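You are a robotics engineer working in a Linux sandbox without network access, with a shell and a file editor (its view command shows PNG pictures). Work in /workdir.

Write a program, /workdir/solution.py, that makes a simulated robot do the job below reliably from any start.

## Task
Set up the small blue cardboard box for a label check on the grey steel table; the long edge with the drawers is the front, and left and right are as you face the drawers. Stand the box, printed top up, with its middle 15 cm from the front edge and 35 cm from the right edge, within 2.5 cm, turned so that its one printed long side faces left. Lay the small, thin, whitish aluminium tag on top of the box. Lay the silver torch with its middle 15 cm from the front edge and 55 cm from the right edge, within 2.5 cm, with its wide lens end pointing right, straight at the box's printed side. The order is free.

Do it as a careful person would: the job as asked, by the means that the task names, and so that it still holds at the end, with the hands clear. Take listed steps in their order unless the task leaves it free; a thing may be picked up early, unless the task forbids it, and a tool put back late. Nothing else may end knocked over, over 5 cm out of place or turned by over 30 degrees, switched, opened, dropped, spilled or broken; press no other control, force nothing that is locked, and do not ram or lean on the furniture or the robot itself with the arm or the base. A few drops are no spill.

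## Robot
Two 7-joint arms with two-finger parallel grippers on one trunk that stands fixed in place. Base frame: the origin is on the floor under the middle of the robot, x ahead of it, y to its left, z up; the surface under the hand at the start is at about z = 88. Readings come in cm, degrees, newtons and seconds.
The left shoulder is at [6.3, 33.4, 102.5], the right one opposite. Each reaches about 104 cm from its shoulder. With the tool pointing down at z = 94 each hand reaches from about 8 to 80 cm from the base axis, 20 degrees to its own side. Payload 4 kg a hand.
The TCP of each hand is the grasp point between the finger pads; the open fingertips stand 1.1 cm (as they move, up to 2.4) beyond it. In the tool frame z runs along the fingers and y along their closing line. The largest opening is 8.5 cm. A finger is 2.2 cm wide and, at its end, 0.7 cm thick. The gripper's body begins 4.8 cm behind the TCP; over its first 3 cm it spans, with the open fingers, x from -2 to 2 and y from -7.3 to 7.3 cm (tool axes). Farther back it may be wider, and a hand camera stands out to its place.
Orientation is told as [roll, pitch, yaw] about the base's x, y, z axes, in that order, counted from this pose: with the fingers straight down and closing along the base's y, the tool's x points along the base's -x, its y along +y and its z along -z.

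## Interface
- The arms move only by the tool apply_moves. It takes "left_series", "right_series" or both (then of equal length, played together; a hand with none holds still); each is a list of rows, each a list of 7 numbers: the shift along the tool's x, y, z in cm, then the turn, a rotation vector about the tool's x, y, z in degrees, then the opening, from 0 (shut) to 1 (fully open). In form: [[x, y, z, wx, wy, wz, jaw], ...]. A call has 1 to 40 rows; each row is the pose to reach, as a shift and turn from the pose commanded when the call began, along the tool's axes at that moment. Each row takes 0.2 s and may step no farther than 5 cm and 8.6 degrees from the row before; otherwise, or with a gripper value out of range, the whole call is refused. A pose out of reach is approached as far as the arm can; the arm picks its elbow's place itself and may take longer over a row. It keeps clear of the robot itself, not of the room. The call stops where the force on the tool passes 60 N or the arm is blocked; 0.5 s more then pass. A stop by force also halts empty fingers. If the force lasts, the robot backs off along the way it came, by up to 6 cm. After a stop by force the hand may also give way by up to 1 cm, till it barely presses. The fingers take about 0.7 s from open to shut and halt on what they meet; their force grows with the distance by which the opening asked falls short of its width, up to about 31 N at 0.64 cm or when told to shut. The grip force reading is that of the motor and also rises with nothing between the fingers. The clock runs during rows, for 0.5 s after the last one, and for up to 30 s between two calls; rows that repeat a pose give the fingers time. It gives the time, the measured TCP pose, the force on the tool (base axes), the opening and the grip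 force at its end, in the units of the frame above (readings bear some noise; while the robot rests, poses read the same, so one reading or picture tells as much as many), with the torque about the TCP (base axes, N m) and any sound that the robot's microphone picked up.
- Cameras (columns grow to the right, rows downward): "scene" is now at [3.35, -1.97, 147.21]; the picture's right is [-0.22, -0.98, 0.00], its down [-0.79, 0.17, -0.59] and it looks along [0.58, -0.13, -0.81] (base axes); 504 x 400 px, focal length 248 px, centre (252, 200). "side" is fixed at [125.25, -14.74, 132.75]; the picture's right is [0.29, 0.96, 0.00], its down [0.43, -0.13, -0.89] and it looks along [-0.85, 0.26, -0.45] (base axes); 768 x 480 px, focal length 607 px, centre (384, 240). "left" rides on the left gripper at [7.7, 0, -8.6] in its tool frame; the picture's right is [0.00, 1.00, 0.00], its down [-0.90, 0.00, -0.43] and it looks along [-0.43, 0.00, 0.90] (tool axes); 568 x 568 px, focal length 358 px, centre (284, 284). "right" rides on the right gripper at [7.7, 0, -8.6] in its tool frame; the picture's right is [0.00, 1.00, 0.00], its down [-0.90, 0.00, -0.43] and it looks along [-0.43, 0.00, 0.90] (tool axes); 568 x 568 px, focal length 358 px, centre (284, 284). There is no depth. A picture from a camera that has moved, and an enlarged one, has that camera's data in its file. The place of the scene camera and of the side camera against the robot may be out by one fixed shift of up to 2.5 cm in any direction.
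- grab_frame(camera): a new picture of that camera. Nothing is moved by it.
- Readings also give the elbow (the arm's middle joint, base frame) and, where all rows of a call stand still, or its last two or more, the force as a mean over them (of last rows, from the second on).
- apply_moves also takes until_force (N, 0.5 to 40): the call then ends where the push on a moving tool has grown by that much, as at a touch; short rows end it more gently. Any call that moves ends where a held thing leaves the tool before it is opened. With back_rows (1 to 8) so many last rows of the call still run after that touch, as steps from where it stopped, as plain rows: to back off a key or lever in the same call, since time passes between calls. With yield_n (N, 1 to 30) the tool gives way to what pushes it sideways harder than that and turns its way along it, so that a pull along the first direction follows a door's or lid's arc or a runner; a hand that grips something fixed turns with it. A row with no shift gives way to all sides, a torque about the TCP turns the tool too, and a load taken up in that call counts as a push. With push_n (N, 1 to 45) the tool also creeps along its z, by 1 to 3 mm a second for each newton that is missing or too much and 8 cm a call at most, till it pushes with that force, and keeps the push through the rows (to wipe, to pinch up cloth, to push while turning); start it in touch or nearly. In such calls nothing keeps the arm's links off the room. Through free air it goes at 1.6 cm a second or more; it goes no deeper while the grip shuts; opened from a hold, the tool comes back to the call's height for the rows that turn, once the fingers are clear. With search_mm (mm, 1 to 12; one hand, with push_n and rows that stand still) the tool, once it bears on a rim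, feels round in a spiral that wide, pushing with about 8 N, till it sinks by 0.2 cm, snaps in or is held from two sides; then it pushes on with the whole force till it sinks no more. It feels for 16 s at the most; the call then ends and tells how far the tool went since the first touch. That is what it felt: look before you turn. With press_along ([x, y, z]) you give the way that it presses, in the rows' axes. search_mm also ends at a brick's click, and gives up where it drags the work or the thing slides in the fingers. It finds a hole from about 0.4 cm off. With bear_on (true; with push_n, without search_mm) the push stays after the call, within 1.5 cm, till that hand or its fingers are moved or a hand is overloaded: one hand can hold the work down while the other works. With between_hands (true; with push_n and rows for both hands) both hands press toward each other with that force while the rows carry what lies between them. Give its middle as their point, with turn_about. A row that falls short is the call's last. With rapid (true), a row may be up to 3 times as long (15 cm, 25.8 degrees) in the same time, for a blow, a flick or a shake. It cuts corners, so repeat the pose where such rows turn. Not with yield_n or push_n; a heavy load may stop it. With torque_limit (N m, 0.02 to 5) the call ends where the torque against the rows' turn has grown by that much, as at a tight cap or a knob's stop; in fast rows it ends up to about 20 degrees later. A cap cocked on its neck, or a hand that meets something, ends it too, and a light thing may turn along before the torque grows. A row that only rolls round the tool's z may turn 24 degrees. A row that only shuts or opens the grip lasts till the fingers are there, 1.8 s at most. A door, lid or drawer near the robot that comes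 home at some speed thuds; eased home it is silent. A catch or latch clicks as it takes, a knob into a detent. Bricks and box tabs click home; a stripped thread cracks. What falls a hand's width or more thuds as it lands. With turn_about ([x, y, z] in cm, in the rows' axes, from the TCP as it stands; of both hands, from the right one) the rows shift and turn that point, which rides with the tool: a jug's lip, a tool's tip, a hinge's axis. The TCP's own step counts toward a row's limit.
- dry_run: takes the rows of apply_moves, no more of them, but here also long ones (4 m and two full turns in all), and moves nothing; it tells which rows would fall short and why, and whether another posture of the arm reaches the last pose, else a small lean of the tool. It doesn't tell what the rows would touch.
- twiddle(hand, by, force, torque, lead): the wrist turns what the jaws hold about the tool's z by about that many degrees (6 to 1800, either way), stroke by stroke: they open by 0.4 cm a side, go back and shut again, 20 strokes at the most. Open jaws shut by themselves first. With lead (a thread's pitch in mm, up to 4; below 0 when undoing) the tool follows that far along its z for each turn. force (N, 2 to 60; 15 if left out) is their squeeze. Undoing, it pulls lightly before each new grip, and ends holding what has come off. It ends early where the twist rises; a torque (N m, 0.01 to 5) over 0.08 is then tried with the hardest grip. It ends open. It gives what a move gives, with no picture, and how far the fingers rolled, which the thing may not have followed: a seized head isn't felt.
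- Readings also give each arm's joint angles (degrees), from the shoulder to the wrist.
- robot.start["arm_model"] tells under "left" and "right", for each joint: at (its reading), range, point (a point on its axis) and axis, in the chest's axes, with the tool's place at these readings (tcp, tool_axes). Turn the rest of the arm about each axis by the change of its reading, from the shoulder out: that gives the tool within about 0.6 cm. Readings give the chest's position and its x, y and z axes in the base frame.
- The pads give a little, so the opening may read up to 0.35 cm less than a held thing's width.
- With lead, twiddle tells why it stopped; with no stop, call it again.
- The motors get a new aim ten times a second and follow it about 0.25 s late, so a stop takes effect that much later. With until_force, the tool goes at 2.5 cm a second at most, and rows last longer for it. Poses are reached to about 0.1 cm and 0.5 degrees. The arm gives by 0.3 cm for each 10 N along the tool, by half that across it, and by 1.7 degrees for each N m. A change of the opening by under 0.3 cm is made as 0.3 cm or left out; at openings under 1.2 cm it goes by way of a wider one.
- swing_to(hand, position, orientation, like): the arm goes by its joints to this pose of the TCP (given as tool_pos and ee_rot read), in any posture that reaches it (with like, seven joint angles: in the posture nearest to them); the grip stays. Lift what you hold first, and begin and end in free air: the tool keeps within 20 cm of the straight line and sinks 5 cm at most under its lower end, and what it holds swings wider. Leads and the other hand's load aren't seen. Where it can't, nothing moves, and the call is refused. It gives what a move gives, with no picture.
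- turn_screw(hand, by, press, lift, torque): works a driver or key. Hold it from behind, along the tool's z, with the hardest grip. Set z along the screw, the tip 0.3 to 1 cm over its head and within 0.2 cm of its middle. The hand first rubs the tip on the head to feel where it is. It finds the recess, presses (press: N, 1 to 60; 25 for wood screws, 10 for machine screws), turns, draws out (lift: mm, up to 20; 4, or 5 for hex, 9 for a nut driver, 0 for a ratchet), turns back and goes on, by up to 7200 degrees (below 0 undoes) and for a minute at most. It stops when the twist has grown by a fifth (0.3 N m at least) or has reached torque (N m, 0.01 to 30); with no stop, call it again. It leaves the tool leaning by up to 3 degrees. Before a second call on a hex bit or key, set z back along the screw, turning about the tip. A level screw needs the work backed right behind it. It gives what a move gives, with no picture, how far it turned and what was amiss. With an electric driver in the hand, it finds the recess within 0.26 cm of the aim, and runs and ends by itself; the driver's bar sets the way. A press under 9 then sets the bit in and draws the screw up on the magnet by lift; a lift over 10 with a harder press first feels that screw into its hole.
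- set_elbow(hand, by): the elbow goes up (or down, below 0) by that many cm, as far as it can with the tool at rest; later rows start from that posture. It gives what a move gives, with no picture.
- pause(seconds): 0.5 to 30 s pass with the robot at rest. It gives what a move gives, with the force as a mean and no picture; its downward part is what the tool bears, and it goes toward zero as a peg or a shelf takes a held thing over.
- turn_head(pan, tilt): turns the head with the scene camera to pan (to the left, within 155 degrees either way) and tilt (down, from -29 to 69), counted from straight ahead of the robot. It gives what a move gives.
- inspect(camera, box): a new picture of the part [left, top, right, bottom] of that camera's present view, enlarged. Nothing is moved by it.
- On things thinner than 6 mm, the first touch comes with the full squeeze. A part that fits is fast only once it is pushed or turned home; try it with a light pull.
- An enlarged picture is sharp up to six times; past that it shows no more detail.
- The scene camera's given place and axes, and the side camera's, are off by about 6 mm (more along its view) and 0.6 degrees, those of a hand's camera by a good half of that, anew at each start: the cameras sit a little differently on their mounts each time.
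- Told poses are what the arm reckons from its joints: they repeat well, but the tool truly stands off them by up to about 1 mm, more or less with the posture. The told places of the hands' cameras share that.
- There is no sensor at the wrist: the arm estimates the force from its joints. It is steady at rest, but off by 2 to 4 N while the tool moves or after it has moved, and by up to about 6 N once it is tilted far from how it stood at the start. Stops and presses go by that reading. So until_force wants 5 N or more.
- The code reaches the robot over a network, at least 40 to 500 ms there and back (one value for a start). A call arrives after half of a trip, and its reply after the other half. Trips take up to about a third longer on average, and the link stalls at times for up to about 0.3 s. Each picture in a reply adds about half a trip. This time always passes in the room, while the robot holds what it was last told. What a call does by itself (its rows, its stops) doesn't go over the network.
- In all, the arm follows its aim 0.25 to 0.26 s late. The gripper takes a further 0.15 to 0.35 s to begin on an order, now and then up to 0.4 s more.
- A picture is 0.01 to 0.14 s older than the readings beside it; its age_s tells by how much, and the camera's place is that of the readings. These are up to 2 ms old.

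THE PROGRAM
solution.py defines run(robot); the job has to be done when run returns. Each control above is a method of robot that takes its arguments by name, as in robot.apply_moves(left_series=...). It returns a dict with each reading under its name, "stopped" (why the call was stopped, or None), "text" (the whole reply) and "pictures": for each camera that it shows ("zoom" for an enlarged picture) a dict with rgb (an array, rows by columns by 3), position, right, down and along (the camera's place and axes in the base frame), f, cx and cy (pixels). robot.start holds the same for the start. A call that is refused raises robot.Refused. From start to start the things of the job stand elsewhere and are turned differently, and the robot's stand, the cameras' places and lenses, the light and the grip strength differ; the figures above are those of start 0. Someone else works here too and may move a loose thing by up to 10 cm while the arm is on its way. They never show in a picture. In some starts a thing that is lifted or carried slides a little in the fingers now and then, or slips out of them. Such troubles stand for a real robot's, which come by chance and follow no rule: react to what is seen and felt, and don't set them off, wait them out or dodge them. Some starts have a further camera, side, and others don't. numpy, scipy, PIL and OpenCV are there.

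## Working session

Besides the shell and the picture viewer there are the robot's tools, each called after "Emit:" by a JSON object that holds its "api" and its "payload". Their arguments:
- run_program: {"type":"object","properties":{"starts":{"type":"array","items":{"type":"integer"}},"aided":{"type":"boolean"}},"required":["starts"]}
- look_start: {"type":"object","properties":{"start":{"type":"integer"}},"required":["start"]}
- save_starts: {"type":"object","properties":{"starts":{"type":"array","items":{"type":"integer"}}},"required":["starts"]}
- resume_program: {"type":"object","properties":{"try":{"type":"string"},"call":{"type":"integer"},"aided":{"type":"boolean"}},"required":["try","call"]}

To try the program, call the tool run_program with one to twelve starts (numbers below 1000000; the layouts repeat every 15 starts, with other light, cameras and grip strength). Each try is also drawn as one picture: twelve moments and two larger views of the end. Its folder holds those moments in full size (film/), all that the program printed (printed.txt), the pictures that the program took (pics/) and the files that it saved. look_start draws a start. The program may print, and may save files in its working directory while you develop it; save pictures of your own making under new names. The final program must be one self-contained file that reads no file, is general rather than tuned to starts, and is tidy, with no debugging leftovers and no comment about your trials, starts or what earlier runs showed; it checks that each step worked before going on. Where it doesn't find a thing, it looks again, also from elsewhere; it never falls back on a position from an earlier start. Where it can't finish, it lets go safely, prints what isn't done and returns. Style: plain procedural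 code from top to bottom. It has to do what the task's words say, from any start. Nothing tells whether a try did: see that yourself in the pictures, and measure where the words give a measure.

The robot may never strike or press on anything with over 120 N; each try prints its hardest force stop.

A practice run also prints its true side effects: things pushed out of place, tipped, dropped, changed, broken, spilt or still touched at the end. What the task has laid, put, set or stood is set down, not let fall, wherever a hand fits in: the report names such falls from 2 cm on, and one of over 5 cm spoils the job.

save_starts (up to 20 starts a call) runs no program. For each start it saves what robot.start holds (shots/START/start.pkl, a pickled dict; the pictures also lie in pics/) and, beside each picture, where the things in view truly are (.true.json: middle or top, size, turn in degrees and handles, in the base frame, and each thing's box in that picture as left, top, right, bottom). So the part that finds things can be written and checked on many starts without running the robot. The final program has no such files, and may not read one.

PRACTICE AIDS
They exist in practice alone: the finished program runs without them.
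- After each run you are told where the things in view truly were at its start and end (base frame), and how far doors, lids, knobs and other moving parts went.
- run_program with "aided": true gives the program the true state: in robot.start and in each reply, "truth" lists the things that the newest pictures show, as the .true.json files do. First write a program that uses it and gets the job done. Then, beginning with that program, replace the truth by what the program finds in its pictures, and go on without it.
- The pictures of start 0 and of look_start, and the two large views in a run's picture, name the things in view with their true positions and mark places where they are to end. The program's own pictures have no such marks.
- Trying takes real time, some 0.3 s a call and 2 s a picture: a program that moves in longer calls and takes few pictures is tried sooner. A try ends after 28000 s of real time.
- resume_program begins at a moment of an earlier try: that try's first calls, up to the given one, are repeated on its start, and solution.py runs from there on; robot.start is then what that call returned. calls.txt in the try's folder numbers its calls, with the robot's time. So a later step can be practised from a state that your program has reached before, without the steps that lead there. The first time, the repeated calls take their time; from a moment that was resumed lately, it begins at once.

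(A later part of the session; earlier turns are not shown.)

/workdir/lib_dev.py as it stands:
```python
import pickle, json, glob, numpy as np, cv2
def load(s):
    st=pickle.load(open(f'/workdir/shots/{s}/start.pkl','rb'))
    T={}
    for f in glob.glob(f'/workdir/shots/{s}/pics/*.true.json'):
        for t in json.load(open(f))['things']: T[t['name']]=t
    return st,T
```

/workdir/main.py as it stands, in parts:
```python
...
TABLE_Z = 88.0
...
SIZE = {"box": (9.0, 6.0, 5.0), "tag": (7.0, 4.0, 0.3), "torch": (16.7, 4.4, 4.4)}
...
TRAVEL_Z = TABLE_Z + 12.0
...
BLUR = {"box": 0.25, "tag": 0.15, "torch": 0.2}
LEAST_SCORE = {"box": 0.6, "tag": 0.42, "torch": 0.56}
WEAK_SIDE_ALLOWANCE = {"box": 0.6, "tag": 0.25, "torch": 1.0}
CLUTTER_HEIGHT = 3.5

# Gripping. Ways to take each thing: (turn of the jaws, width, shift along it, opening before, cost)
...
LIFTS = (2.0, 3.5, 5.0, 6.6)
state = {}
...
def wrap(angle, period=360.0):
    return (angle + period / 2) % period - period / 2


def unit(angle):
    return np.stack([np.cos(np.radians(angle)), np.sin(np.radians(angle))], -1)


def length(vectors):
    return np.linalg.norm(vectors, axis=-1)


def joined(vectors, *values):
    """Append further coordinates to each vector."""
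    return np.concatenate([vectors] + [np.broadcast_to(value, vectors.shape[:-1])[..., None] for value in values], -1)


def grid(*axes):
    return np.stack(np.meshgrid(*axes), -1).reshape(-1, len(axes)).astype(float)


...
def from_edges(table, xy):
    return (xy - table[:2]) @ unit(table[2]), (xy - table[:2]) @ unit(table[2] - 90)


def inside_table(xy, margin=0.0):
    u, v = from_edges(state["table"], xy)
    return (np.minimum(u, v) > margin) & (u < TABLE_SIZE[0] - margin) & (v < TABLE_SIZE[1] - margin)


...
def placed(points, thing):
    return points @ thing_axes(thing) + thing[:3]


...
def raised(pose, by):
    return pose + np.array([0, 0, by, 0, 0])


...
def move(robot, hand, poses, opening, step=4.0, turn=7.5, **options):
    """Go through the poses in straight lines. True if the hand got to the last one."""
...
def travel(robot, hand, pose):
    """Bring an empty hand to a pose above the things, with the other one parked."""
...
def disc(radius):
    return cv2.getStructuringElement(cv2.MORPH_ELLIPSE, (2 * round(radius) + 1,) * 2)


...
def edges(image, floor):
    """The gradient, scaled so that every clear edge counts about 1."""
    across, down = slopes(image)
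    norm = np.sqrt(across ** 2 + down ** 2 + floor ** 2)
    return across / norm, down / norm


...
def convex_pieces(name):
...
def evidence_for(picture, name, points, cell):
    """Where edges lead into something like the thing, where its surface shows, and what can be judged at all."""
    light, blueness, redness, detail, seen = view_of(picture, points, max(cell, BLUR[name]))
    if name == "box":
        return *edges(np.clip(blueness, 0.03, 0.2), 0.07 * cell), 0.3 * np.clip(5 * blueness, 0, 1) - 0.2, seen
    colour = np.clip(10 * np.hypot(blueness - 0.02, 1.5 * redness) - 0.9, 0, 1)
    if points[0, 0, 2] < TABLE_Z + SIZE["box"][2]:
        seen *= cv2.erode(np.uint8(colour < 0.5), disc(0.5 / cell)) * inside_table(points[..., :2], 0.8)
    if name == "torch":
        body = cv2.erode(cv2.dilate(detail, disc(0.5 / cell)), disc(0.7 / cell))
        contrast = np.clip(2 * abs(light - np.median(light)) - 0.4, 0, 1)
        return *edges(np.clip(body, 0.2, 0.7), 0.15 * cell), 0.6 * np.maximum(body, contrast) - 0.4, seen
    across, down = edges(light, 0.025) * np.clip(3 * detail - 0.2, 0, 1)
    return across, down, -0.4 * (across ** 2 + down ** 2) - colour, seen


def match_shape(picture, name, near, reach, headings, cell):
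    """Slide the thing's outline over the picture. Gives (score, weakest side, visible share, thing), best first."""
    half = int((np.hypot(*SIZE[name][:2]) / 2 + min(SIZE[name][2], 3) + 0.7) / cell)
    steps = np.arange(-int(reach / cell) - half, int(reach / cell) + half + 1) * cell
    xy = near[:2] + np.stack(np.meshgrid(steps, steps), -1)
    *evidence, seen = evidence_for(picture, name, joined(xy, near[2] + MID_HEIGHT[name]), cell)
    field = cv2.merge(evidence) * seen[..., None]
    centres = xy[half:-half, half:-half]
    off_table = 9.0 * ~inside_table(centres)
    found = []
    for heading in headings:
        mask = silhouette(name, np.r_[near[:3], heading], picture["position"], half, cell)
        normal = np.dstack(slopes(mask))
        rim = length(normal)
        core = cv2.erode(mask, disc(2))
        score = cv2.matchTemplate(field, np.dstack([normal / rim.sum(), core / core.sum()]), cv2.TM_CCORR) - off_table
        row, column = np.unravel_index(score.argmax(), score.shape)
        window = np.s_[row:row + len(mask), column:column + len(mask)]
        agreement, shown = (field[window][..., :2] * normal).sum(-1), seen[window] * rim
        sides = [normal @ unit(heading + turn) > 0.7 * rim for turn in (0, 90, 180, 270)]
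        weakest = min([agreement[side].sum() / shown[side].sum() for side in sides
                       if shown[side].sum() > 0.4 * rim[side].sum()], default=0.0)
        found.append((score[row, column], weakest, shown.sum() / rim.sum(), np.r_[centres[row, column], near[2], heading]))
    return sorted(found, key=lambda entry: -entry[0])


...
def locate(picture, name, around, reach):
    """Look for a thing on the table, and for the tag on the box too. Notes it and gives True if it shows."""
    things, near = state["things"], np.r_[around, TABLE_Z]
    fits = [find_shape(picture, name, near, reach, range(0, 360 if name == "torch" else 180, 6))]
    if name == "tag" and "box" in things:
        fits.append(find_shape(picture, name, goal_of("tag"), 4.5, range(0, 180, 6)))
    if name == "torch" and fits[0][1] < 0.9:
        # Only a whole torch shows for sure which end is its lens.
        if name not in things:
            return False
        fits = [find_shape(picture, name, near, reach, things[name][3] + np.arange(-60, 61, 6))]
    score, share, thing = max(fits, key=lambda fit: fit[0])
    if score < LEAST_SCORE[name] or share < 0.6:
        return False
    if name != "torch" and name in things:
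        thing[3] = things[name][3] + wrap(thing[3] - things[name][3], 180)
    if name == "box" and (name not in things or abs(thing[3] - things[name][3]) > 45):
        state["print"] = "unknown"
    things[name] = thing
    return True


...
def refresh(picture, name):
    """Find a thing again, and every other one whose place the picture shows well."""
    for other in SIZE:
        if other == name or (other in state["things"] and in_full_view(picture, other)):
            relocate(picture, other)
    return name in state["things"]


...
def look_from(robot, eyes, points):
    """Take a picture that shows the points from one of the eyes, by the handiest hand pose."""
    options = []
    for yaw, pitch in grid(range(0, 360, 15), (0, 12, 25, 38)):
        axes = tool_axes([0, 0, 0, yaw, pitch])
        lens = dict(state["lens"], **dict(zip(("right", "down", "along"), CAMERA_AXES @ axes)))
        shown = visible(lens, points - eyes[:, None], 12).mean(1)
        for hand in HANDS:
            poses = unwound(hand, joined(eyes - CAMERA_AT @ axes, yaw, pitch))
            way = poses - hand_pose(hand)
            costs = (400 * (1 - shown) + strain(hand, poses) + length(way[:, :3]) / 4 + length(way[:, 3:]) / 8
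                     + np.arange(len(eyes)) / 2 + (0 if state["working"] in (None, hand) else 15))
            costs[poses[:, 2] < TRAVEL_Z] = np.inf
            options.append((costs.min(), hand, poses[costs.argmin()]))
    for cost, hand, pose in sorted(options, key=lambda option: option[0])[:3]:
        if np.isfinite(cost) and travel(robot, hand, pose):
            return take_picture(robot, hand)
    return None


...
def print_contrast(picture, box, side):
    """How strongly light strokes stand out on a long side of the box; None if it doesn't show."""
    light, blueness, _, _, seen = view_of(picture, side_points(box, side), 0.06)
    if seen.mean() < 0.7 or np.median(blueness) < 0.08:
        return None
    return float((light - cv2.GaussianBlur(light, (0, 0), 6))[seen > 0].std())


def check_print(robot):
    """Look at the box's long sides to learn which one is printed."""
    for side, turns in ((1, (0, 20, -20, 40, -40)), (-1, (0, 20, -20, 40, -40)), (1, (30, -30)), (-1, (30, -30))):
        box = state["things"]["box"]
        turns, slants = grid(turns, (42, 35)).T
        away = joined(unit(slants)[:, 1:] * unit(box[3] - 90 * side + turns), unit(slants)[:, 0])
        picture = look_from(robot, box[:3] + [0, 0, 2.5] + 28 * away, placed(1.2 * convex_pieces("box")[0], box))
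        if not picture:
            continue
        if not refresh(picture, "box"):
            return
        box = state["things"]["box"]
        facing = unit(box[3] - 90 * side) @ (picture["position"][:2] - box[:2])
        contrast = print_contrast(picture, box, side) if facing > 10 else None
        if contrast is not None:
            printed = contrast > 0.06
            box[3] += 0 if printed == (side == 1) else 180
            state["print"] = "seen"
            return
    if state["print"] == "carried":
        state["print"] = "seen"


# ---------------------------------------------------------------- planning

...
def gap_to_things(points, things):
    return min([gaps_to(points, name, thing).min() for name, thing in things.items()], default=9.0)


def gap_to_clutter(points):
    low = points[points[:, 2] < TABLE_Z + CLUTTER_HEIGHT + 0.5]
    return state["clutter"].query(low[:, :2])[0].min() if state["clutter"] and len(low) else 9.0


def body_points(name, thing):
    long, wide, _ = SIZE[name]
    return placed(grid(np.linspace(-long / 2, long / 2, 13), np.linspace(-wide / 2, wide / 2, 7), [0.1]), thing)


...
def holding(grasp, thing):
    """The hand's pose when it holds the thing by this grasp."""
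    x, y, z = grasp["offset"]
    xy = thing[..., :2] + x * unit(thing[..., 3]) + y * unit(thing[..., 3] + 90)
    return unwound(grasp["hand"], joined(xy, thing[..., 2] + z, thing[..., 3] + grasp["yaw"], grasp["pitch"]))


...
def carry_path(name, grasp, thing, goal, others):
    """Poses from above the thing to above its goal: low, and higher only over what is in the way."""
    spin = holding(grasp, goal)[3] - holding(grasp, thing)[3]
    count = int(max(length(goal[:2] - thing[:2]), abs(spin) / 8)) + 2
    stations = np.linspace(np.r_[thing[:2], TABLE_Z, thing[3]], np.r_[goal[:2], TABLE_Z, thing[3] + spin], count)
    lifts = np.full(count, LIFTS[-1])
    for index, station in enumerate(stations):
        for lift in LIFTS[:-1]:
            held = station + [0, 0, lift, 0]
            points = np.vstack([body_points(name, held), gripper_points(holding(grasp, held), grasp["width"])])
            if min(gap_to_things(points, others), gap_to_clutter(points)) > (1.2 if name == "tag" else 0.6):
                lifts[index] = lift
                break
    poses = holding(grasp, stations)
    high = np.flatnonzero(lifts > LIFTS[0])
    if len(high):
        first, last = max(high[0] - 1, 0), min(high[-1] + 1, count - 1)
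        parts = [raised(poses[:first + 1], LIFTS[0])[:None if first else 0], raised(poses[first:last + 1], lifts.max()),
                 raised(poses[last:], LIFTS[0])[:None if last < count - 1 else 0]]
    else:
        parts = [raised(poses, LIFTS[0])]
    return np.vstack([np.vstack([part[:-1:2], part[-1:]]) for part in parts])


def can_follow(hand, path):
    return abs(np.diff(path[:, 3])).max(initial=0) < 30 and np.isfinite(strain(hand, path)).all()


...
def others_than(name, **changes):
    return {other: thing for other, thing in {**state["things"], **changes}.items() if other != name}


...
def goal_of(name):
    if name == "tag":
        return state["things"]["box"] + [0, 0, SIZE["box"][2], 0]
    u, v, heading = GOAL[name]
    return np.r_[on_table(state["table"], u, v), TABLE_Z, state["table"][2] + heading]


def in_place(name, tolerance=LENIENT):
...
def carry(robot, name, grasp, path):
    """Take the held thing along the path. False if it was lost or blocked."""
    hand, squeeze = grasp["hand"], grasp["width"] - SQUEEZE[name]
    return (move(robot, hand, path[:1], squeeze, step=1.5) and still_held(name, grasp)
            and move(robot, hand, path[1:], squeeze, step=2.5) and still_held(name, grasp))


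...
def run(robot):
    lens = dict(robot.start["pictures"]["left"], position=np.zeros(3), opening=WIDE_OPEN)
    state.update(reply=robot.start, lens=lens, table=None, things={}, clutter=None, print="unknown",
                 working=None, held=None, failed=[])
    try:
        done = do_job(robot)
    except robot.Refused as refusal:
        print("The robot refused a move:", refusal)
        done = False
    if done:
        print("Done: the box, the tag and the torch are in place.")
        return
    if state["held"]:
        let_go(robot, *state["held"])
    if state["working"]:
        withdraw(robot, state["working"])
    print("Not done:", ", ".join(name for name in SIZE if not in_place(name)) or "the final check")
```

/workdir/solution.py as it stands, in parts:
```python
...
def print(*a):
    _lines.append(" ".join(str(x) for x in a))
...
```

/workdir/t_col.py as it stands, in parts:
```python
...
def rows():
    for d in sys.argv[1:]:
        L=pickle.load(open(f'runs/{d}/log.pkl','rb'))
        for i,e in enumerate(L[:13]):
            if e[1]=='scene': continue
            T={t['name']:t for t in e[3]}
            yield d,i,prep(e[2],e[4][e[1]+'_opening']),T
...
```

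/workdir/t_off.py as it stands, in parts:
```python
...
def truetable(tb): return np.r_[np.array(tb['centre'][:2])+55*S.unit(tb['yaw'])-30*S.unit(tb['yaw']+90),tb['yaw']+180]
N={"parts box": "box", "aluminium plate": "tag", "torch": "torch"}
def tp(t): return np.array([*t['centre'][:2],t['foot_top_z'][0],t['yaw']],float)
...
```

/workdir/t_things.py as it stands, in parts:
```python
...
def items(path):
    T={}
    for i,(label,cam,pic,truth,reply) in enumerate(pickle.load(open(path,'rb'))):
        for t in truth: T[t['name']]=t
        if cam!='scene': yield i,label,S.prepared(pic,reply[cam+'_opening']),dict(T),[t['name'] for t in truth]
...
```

View /tmp/show.png

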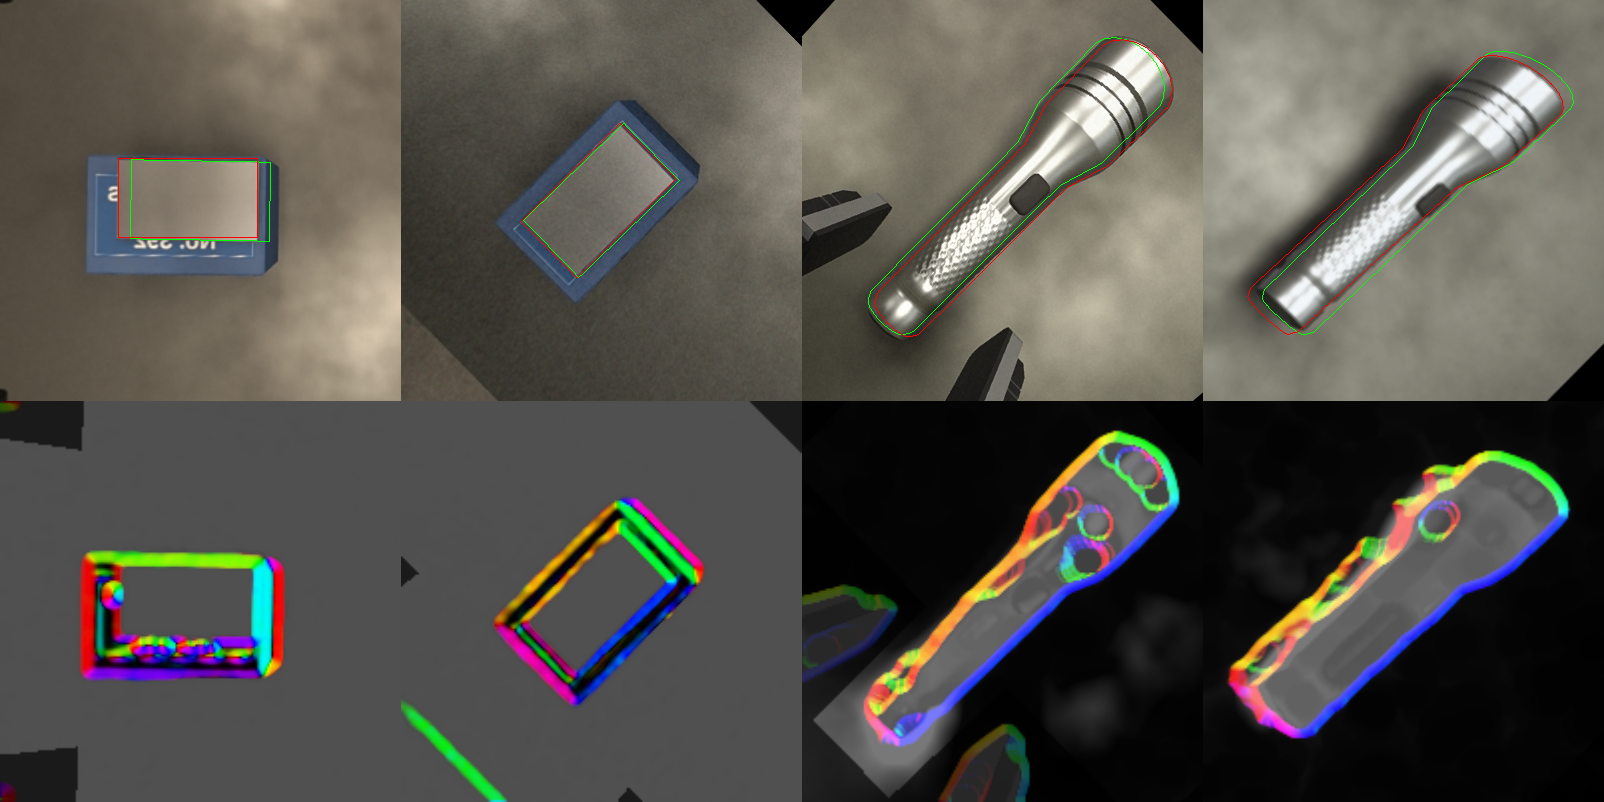

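```bash
cd /workdir && python - <<'E'
s=open('main.py').read()
def rep(old,new):
    global s
    assert s.count(old)==1,(s.count(old),old)
    s=s.replace(old,new)
def between(a,b,new):
    global s
    i=s.index(a); j=s.index(b,i); s=s[:i]+new+s[j:]
between('''    if points[0, 0, 2] < TABLE_Z + SIZE["box"][2]:''','def match_shape(','''    if points[0, 0, 2] > TABLE_Z + SIZE["box"][2]:
        across, down = edges(light - 5 * np.clip(blueness, 0, 0.3), 0.04)
        return across, down, -0.4 * (across ** 2 + down ** 2) - colour, seen
    seen *= cv2.erode(np.uint8(colour < 0.5), disc(0.5 / cell)) * inside_table(points[..., :2], 0.8)
    if name == "tag":
        across, down = edges(light, 0.025) * np.clip(3 * detail - 0.2, 0, 1)
        return across, down, -0.4 * (across ** 2 + down ** 2), seen
    body = cv2.erode(cv2.dilate(detail, disc(0.5 / cell)), disc(0.7 / cell))
    contrast = np.clip(2 * abs(light - np.median(light)) - 0.4, 0, 1)
    return *edges(np.clip(body, 0.2, 0.7), 0.15 * cell), 0.6 * np.maximum(body, contrast) - 0.4, seen


''')
rep('''    if score < LEAST_SCORE[name] or share < 0.6:
        return False
''','''    if share < 0.6:
        return False
    as_expected = name in things and length(thing[:3] - things[name][:3]) < 2.0
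    if score < LEAST_SCORE[name] * (0.7 if as_expected else 1.0):
        return False
''')
rep('LEAST_SCORE = {"box": 0.6, "tag": 0.42, "torch": 0.56}','LEAST_SCORE = {"box": 0.68, "tag": 0.45, "torch": 0.6}')
rep('''            costs[poses[:, 2] < TRAVEL_Z] = np.inf
''','''            for earlier in state["views"]:
                costs += 12 * (length((poses - earlier) * [1, 1, 1, 0.2, 0.2]) < 8)
            costs[poses[:, 2] < TRAVEL_Z] = np.inf
''')
rep('''        if np.isfinite(cost) and travel(robot, hand, pose):
''','''        state["views"].append(pose)
        if np.isfinite(cost) and travel(robot, hand, pose):
''')
rep('working=None, held=None, failed=[])','working=None, held=None, failed=[], views=[])')
rep('"""Take a picture that shows the points from one of the eyes, by the handiest hand pose."""','"""Take a picture that shows the points from one of the eyes, by a handy pose not used before."""')
open('main.py','w').write(s)
E
K=5 F=3 python t_eval.py runs/005_start0 runs/006_* runs/008_*
```

```text
box 140 scores pct [0.85 0.92 1.   1.04] err pct [0.28 0.57 0.91] ang [0.  0.8 1.5]
  low  008:12 7 0.85 1.0 -0.1 -0.2 0.0 | 008:9 10 0.86 1.0 -0.0 -0.3 0.0 | 006:6 13 0.89 1.0 0.6 0.0 -1.0 | 006:6 17 0.89 1.0 -0.1 -0.5 -0.2 | 008:2 10 0.9 1.0 -0.0 -0.1 0.8 |
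  err  008:10 2 1.05 0.71 0.1 0.9 0.8 | 008:10 17 0.93 1.0 0.8 -0.1 0.0 |
  false 006:4 24 0.58 0.84 31.0 45.0 | 006:4 9 0.37 0.72 18.0 8.0 | 006:6 3 0.3 0.75 26.0 3.0 | 006:4 6 0.27 1.0 18.0 9.0 | 008:10 6 0.27 1.0 36.0 10.0 |
tag 109 scores pct [0.78 0.84 0.89 0.91] err pct [0.32 0.6  0.81] ang [0.5 1.  2. ]
  low  008:12 7 0.78 0.65 0.3 0.5 0.2 | 008:11 5 0.81 0.6 0.4 -0.0 0.5 | 006:1 11 0.83 1.0 0.3 0.2 0.5 | 006:4 13 0.84 1.0 0.1 0.1 -0.8 | 008:11 9 0.84 1.0 0.0 0.0 0.5 |
  err  008:10 17 0.94 1.0 -0.8 0.1 -1.0 | 008:10 18 0.94 1.0 -0.8 0.1 -1.0 |
  false 008:7 12 0.93 1.0 43.0 15.0 | 008:14 12 0.3 0.93 67.0 13.0 | 006:5 9 0.29 1.0 60.0 14.0 | 008:9 15 0.29 0.87 53.0 5.0 | 008:13 15 0.28 0.61 52.0 13.0 |
torch 115 scores pct [0.59 0.72 0.83 0.89] err pct [0.36 0.81 1.  ] ang [0.8 1.  1.5]
  low  008:9 8 0.59 0.6 -0.3 0.7 1.5 | 008:10 17 0.64 1.0 -0.0 -0.9 0.0 | 006:3 15 0.68 0.76 -0.4 0.1 -0.5 | 008:7 19 0.68 1.0 -0.3 -0.2 0.0 | 006:3 14 0.69 1.0 -0.4 0.1 -0.5 |
  err  006:6 15 0.85 0.89 -1.0 -0.1 0.8 | 008:12 8 0.8 1.0 -0.7 -0.7 0.8 |
  false 006:4 18 0.4 0.69 58.0 6.0 | 008:2 15 0.38 0.69 58.0 5.0 | 006:6 15 0.37 0.73 64.0 7.0 | 005:0 15 0.32 0.72 58.0 6.0 | 008:9 15 0.3 0.68 58.0 5.0 |
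```

```bash
cd /workdir && grep -n -E '^[0-9]+ (7[5-9]|8[0-9])\.' runs/008_start7/calls.txt
```

```text
35:35 75.5 s apply_moves
36:36 78.5 s apply_moves
37:37 79.9 s apply_moves
38:38 81.8 s apply_moves
39:39 82.9 s apply_moves
40:40 85.8 s apply_moves
41:41 87.5 s apply_moves
42:42 89.6 s apply_moves
```

```bash
cd /workdir && cat > exp_head.py <<'E'
import numpy as np
from scipy.spatial.transform import Rotation
def axes(r,h="left"): return Rotation.from_euler("xyz", r[h+"_ee_rot"], degrees=True).apply(np.diag([-1.,1,-1]))
def go(robot,r,offs,op,h="left",**k):
    A=axes(r,h); r=robot.apply_moves(**{h+"_series":[[*map(float,A@np.array(o,float)),0,0,0,op/8.5] for o in offs]},**k)
    print(round(r["t"],1),r[h+"_tool_pos"],r[h+"_opening"],r[h+"_finger_force"],(r["stopped"] or "")[:60]); return r
def tag(robot):
    robot.pause(seconds=0.5)
    for cam in ("left","side","scene"):
        try: r=robot.grab_frame(camera=cam)
        except robot.Refused: continue
        t=[(t["name"],t["centre"],t["tilt"],t["yaw"]) for t in r["truth"] if "plate" in t["name"]]
        if t: print(t); return
E
cat exp_head.py > solution.py; cat >> solution.py <<'E'
def run(robot):
    r=robot.start
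    offs=[[1.5*i,-0.3*i,0] for i in range(1,8)]+[[10.5,-2.1,2.3],[10.5,-2.1,4.6]]+[[10.5,-2.1-1.5*i,4.6] for i in range(1,4)]
    r=go(robot,r,offs,3.0)
    tag(robot)
E
```

```text
(no output)
```

Emit:
{"api": "resume_program", "payload": {"try": "008_start7", "call": 39, "aided": true}}

```text
start 7: the program ran to its end; ended at 88 s after 3 calls; force stops 0; side effects: none; picture: runs/009_start7/film.png
truly, at the start (base frame, cm): parts box middle [50.5, -7.9, 90.5], turned 45.0 degrees; marking out table middle [84.9, 0.0, 44.0], turned -135.0 degrees; aluminium plate middle [62.5, 15.7, 88.1], turned 164.0 degrees; torch middle [81.6, 11.2, 90.2], turned -45.0 degrees; sanding block middle [53.6, -27.0, 89.5], turned -55.0 degrees; marking out table drills drawer middle [56.6, -6.1, 74.2], slid to 0.0 (shut 0.0, open 28.8); piston balance pan middle [69.2, -41.1, 94.3], slid to 0.0 (shut -0.1, open 0.4); piston balance middle [68.5, -40.4, 90.7], turned -135.0 degrees
truly, at the end (base frame, cm): parts box middle [60.1, -3.7, 90.5], turned 135.0 degrees; marking out table middle [84.9, 0.0, 44.0], turned -135.0 degrees; aluminium plate middle [72.7, 8.7, 88.1], turned 168.0 degrees; torch middle [81.6, 11.2, 90.2], turned -46.0 degrees; ink pad middle [95.4, -10.6, 88.8], turned -135.0 degrees; marking out table drills drawer middle [56.6, -6.1, 74.2], slid to 0.0 (shut 0.0, open 28.8); felt dauber middle [104.6, 19.8, 89.9], turned -125.0 degrees; marking out table vee blocks drawer middle [90.9, 28.2, 74.2], slid to 0.0 (shut 0.0, open 28.8); funnel middle [81.9, -27.0, 94.2], turned -135.0 degrees; sanding block middle [53.6, -27.0, 89.5], turned -55.0 degrees; piston balance pan middle [69.2, -41.1, 94.3], slid to 0.0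 (shut -0.1, open 0.4); marking out table bolts drawer middle [56.6, -6.1, 62.7], slid to 0.0 (shut 0.0, open 28.8); piston balance middle [68.5, -40.4, 90.7], turned -135.0 degrees; marking out table pastes drawer middle [90.9, 28.2, 62.7], slid to 0.0 (shut 0.0, open 28.8)
truly, parts that move: marking out table drills drawer slides from 0 (shut) to 288 (open) mm: 0 at the start, 0 to 0 on the way, 0 at the end; piston balance pan slides from -1 (shut) to 4 (open) mm: 0 at the start, 0 to 0 on the way, 0 at the end; marking out table bolts drawer slides from 0 (shut) to 288 (open) mm: 0 at the start, 0 to 0 on the way, 0 at the end; marking out table vee blocks drawer slides from 0 (shut) to 288 (open) mm: 0 at the start, 0 to 0 on the way, 0 at the end; marking out table pastes drawer slides from 0 (shut) to 288 (open) mm: 0 at the start, 0 to 0 on the way, 0 at the end
86.2 [73.62, 8.7, 96.79] 3.04 0.0 stopped in row 12 (left hand): the held thing left the tool;
[('aluminium plate', [72.7, 8.7, 88.1], 0, 168.0)]
```

```bash
cd /workdir && grep -h print_contrast runs/008*/log.txt | awk '{printf "%s:%.3f ", $3,$4}'; python - <<'E'
s=open('main.py').read()
def rep(old,new):
    global s
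    assert s.count(old)==1,(s.count(old),old)
    s=s.replace(old,new)
def between(a,b,new):
    global s
    i=s.index(a); j=s.index(b,i); s=s[:i]+new+s[j:]
between('    poses = holding(grasp, stations)\n','def can_follow(','''    poses, high = holding(grasp, stations), np.flatnonzero(lifts > LIFTS[0])
    first, last = (max(high[0] - 1, 0), min(high[-1] + 1, count - 1)) if len(high) else (0, count - 1)
    # A thing that falls on an edge may turn over, so the high stretch is crossed in long rows.
    path = [raised(poses[index], LIFTS[0]) for index in [*range(0, first, 2), first] if first]
    path += [raised(poses[index], lifts.max()) for index in [first, *range(first, last, 4 if len(high) else 2), last]]
    path += [raised(poses[index], LIFTS[0]) for index in [*range(last, count - 1, 2), count - 1] if last < count - 1]
    return np.array(path)


''')
rep('abs(np.diff(path[:, 3])).max(initial=0) < 30','abs(np.diff(path[:, 3])).max() < 90')
rep('move(robot, hand, path[1:], squeeze, step=2.5)','move(robot, hand, path[1:], squeeze, step=4.4)')
between('def check_print(','# ---------------------------------------------------------------- planning','''def check_print(robot):
    """Look at the box's long sides to learn which one is printed."""
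    contrasts = {}
    for side in (1, -1, 1, -1):
        if side in contrasts or max(contrasts.values(), default=0) > PRINT_CONTRAST:
            continue
        box = state["things"]["box"]
        turns, slants = grid((0, 20, -20, 40, -40), (42, 35)).T
        away = joined(unit(slants)[:, 1:] * unit(box[3] - 90 * side + turns), unit(slants)[:, 0])
        picture = look_from(robot, box[:3] + [0, 0, 2.5] + 30 * away, placed(1.2 * convex_pieces("box")[0], box))
        if picture and not refresh(picture, "box"):
            return
        contrast = print_contrast(picture, state["things"]["box"], side) if picture else None
        if contrast is not None:
            contrasts[side] = contrast
    if contrasts and contrasts.get(1, PRINT_CONTRAST) < contrasts.get(-1, PRINT_CONTRAST):
        state["things"]["box"][3] += 180
    if contrasts or state["print"] == "carried":
        state["print"] = "seen"


''')
rep('''    if seen.mean() < 0.7 or np.median(blueness) < 0.08:
''','''    facing = unit(box[3] - 90 * side) @ (picture["position"][:2] - box[:2])
    if facing < 10 or seen.mean() < 0.7 or np.median(blueness) < 0.08:
''')
rep('CLUTTER_HEIGHT = 3.5\n','PRINT_CONTRAST = 0.06\nCLUTTER_HEIGHT = 3.5\n')
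rep('costs[poses[:, 2] < TRAVEL_Z] = np.inf','costs[poses[:, 2] < TRAVEL_Z + 3] = np.inf')
open('main.py','w').write(s)
E
cat > t_plan.py <<'E'
import os; os.environ['OMP_NUM_THREADS']='1'; os.environ['OPENBLAS_NUM_THREADS']='1'
import main as S, numpy as np, sys, time
from t_off import truetable, tp, N
from lib_dev import load
from multiprocessing import Pool
from scipy.spatial import cKDTree
TR={s:load(s)[1] for s in range(15)}
def uv(t): return np.round(np.r_[S.from_edges(S.state['table'],t[:2]),S.wrap(t[3]-S.state['table'][2])]).astype(int).tolist()
def job(seed):
    rng=np.random.default_rng(seed); s=seed%15; T=TR[s]; tt=truetable(T['marking out table'])
    sb=tp(T['sanding block']); cl=S.placed(S.grid(np.linspace(-6,6,25),np.linspace(-3.2,3.2,14),[0]),sb)[:,:2]
    S.state.update(table=tt,things={N[n]:tp(t) for n,t in T.items() if n in N},print='seen',clutter=cKDTree(cl),failed=[],working=None)
    when=rng.integers(0,5); out=[]; who=list(S.SIZE)[rng.integers(3)]; t0=time.time()
    for k in range(14):
        th=S.state['things']
        if k==when:
            if who=='tag' and th['tag'][2]>90 and rng.random()<0.5: who='box'
            for _ in range(200):
                d=np.r_[rng.uniform(4,10)*S.unit(rng.uniform(0,360)),0,rng.uniform(-30,30)]
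                new=th[who]+d; new[2]=88; P=S.body_points(who,new)
                if S.inside_table(P[:,:2],1).all() and S.gap_to_clutter(P)>0.7 and S.gap_to_things(P,S.others_than(who))>0.5:
                    if who=='box' and th['tag'][2]>90: th['tag']=th['tag']+d
                    th[who]=new; out.append('*%s->%s'%(who,uv(new))); break
        todo=[n for n in S.SIZE if not S.in_place(n)]
        if not todo:
            if k>=when: return True,seed,out,time.time()-t0
            continue
        o=next(filter(None,map(S.plan_step,todo)),None)
        if not o: return False,seed,out+['NONE',{n:uv(t) for n,t in th.items()}],time.time()-t0
        out.append('%s:%s%d/%d%s'%(o[0],o[1]['hand'][0],o[1]['pitch'],o[1]['cost']-o[1]['pitch'],uv(o[2])))
        th[o[0]]=o[2].copy(); S.state['working']=o[1]['hand']
        if o[0]=='box' and th['tag'][2]>90: th['tag']=S.goal_of('tag')
    return False,seed,out,time.time()-t0
if __name__=='__main__':
    R=Pool(2).map(job,range(int(sys.argv[1])),5)
    print('ok',sum(r[0] for r in R),'of',len(R),'steps',np.bincount([len(r[2]) for r in R]),'max time',max(r[3] for r in R))
    for r in [r for r in R if not r[0] or len(r[2])>8][:14]: print(r[0],r[1],*r[2])
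E
time python t_plan.py 450
```

```text
1:0.162 1:0.192 1:0.149 1:0.150 1:0.133 1:0.165 1:0.135 1:0.184 1:0.145 1:0.151 1:0.159 1:0.182 1:0.144 1:0.197 1:0.187 1:0.166 1:0.164 ok 445 of 450 steps [  0   0   0   0  27 206 216   0   0   1] max time 11.399139165878296
False 79 *torch->[67, 22, -118] tag:l0/0[17, 8, 0] NONE {'box': [17, 8, 0], 'tag': [17, 8, 0], 'torch': [67, 22, -118]}
True 192 box:r0/0[35, 15, 90] tag:l15/0[35, 15, 90] torch:l25/0[52, 11, -135] torch:r25/0[55, 15, -180] *tag->[42, 16, 119] box:r0/0[20, 8, 90] tag:r25/0[48, 26, -180] box:r0/0[35, 15, 90] tag:r20/0[35, 15, 90]
False 199 box:r0/0[35, 15, 90] tag:l10/0[35, 15, 90] *torch->[73, 20, -112] NONE {'box': [35, 15, 90], 'tag': [35, 15, 90], 'torch': [73, 20, -112]}
False 275 box:r0/0[35, 15, 90] *torch->[72, 23, -118] tag:r15/0[35, 15, 90] NONE {'box': [35, 15, 90], 'tag': [35, 15, 90], 'torch': [72, 23, -118]}
False 405 box:r0/0[35, 15, 90] *torch->[69, 18, -119] tag:l20/0[35, 15, 90] NONE {'box': [35, 15, 90], 'tag': [35, 15, 90], 'torch': [69, 18, -119]}
False 420 box:r0/0[35, 15, 90] tag:l20/0[35, 15, 90] torch:l25/0[52, 11, -135] *torch->[58, 18, -140] NONE {'box': [35, 15, 90], 'tag': [35, 15, 90], 'torch': [58, 18, -140]}
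real	4m31.474s
user	8m57.509s
sys	0m0.245s
```

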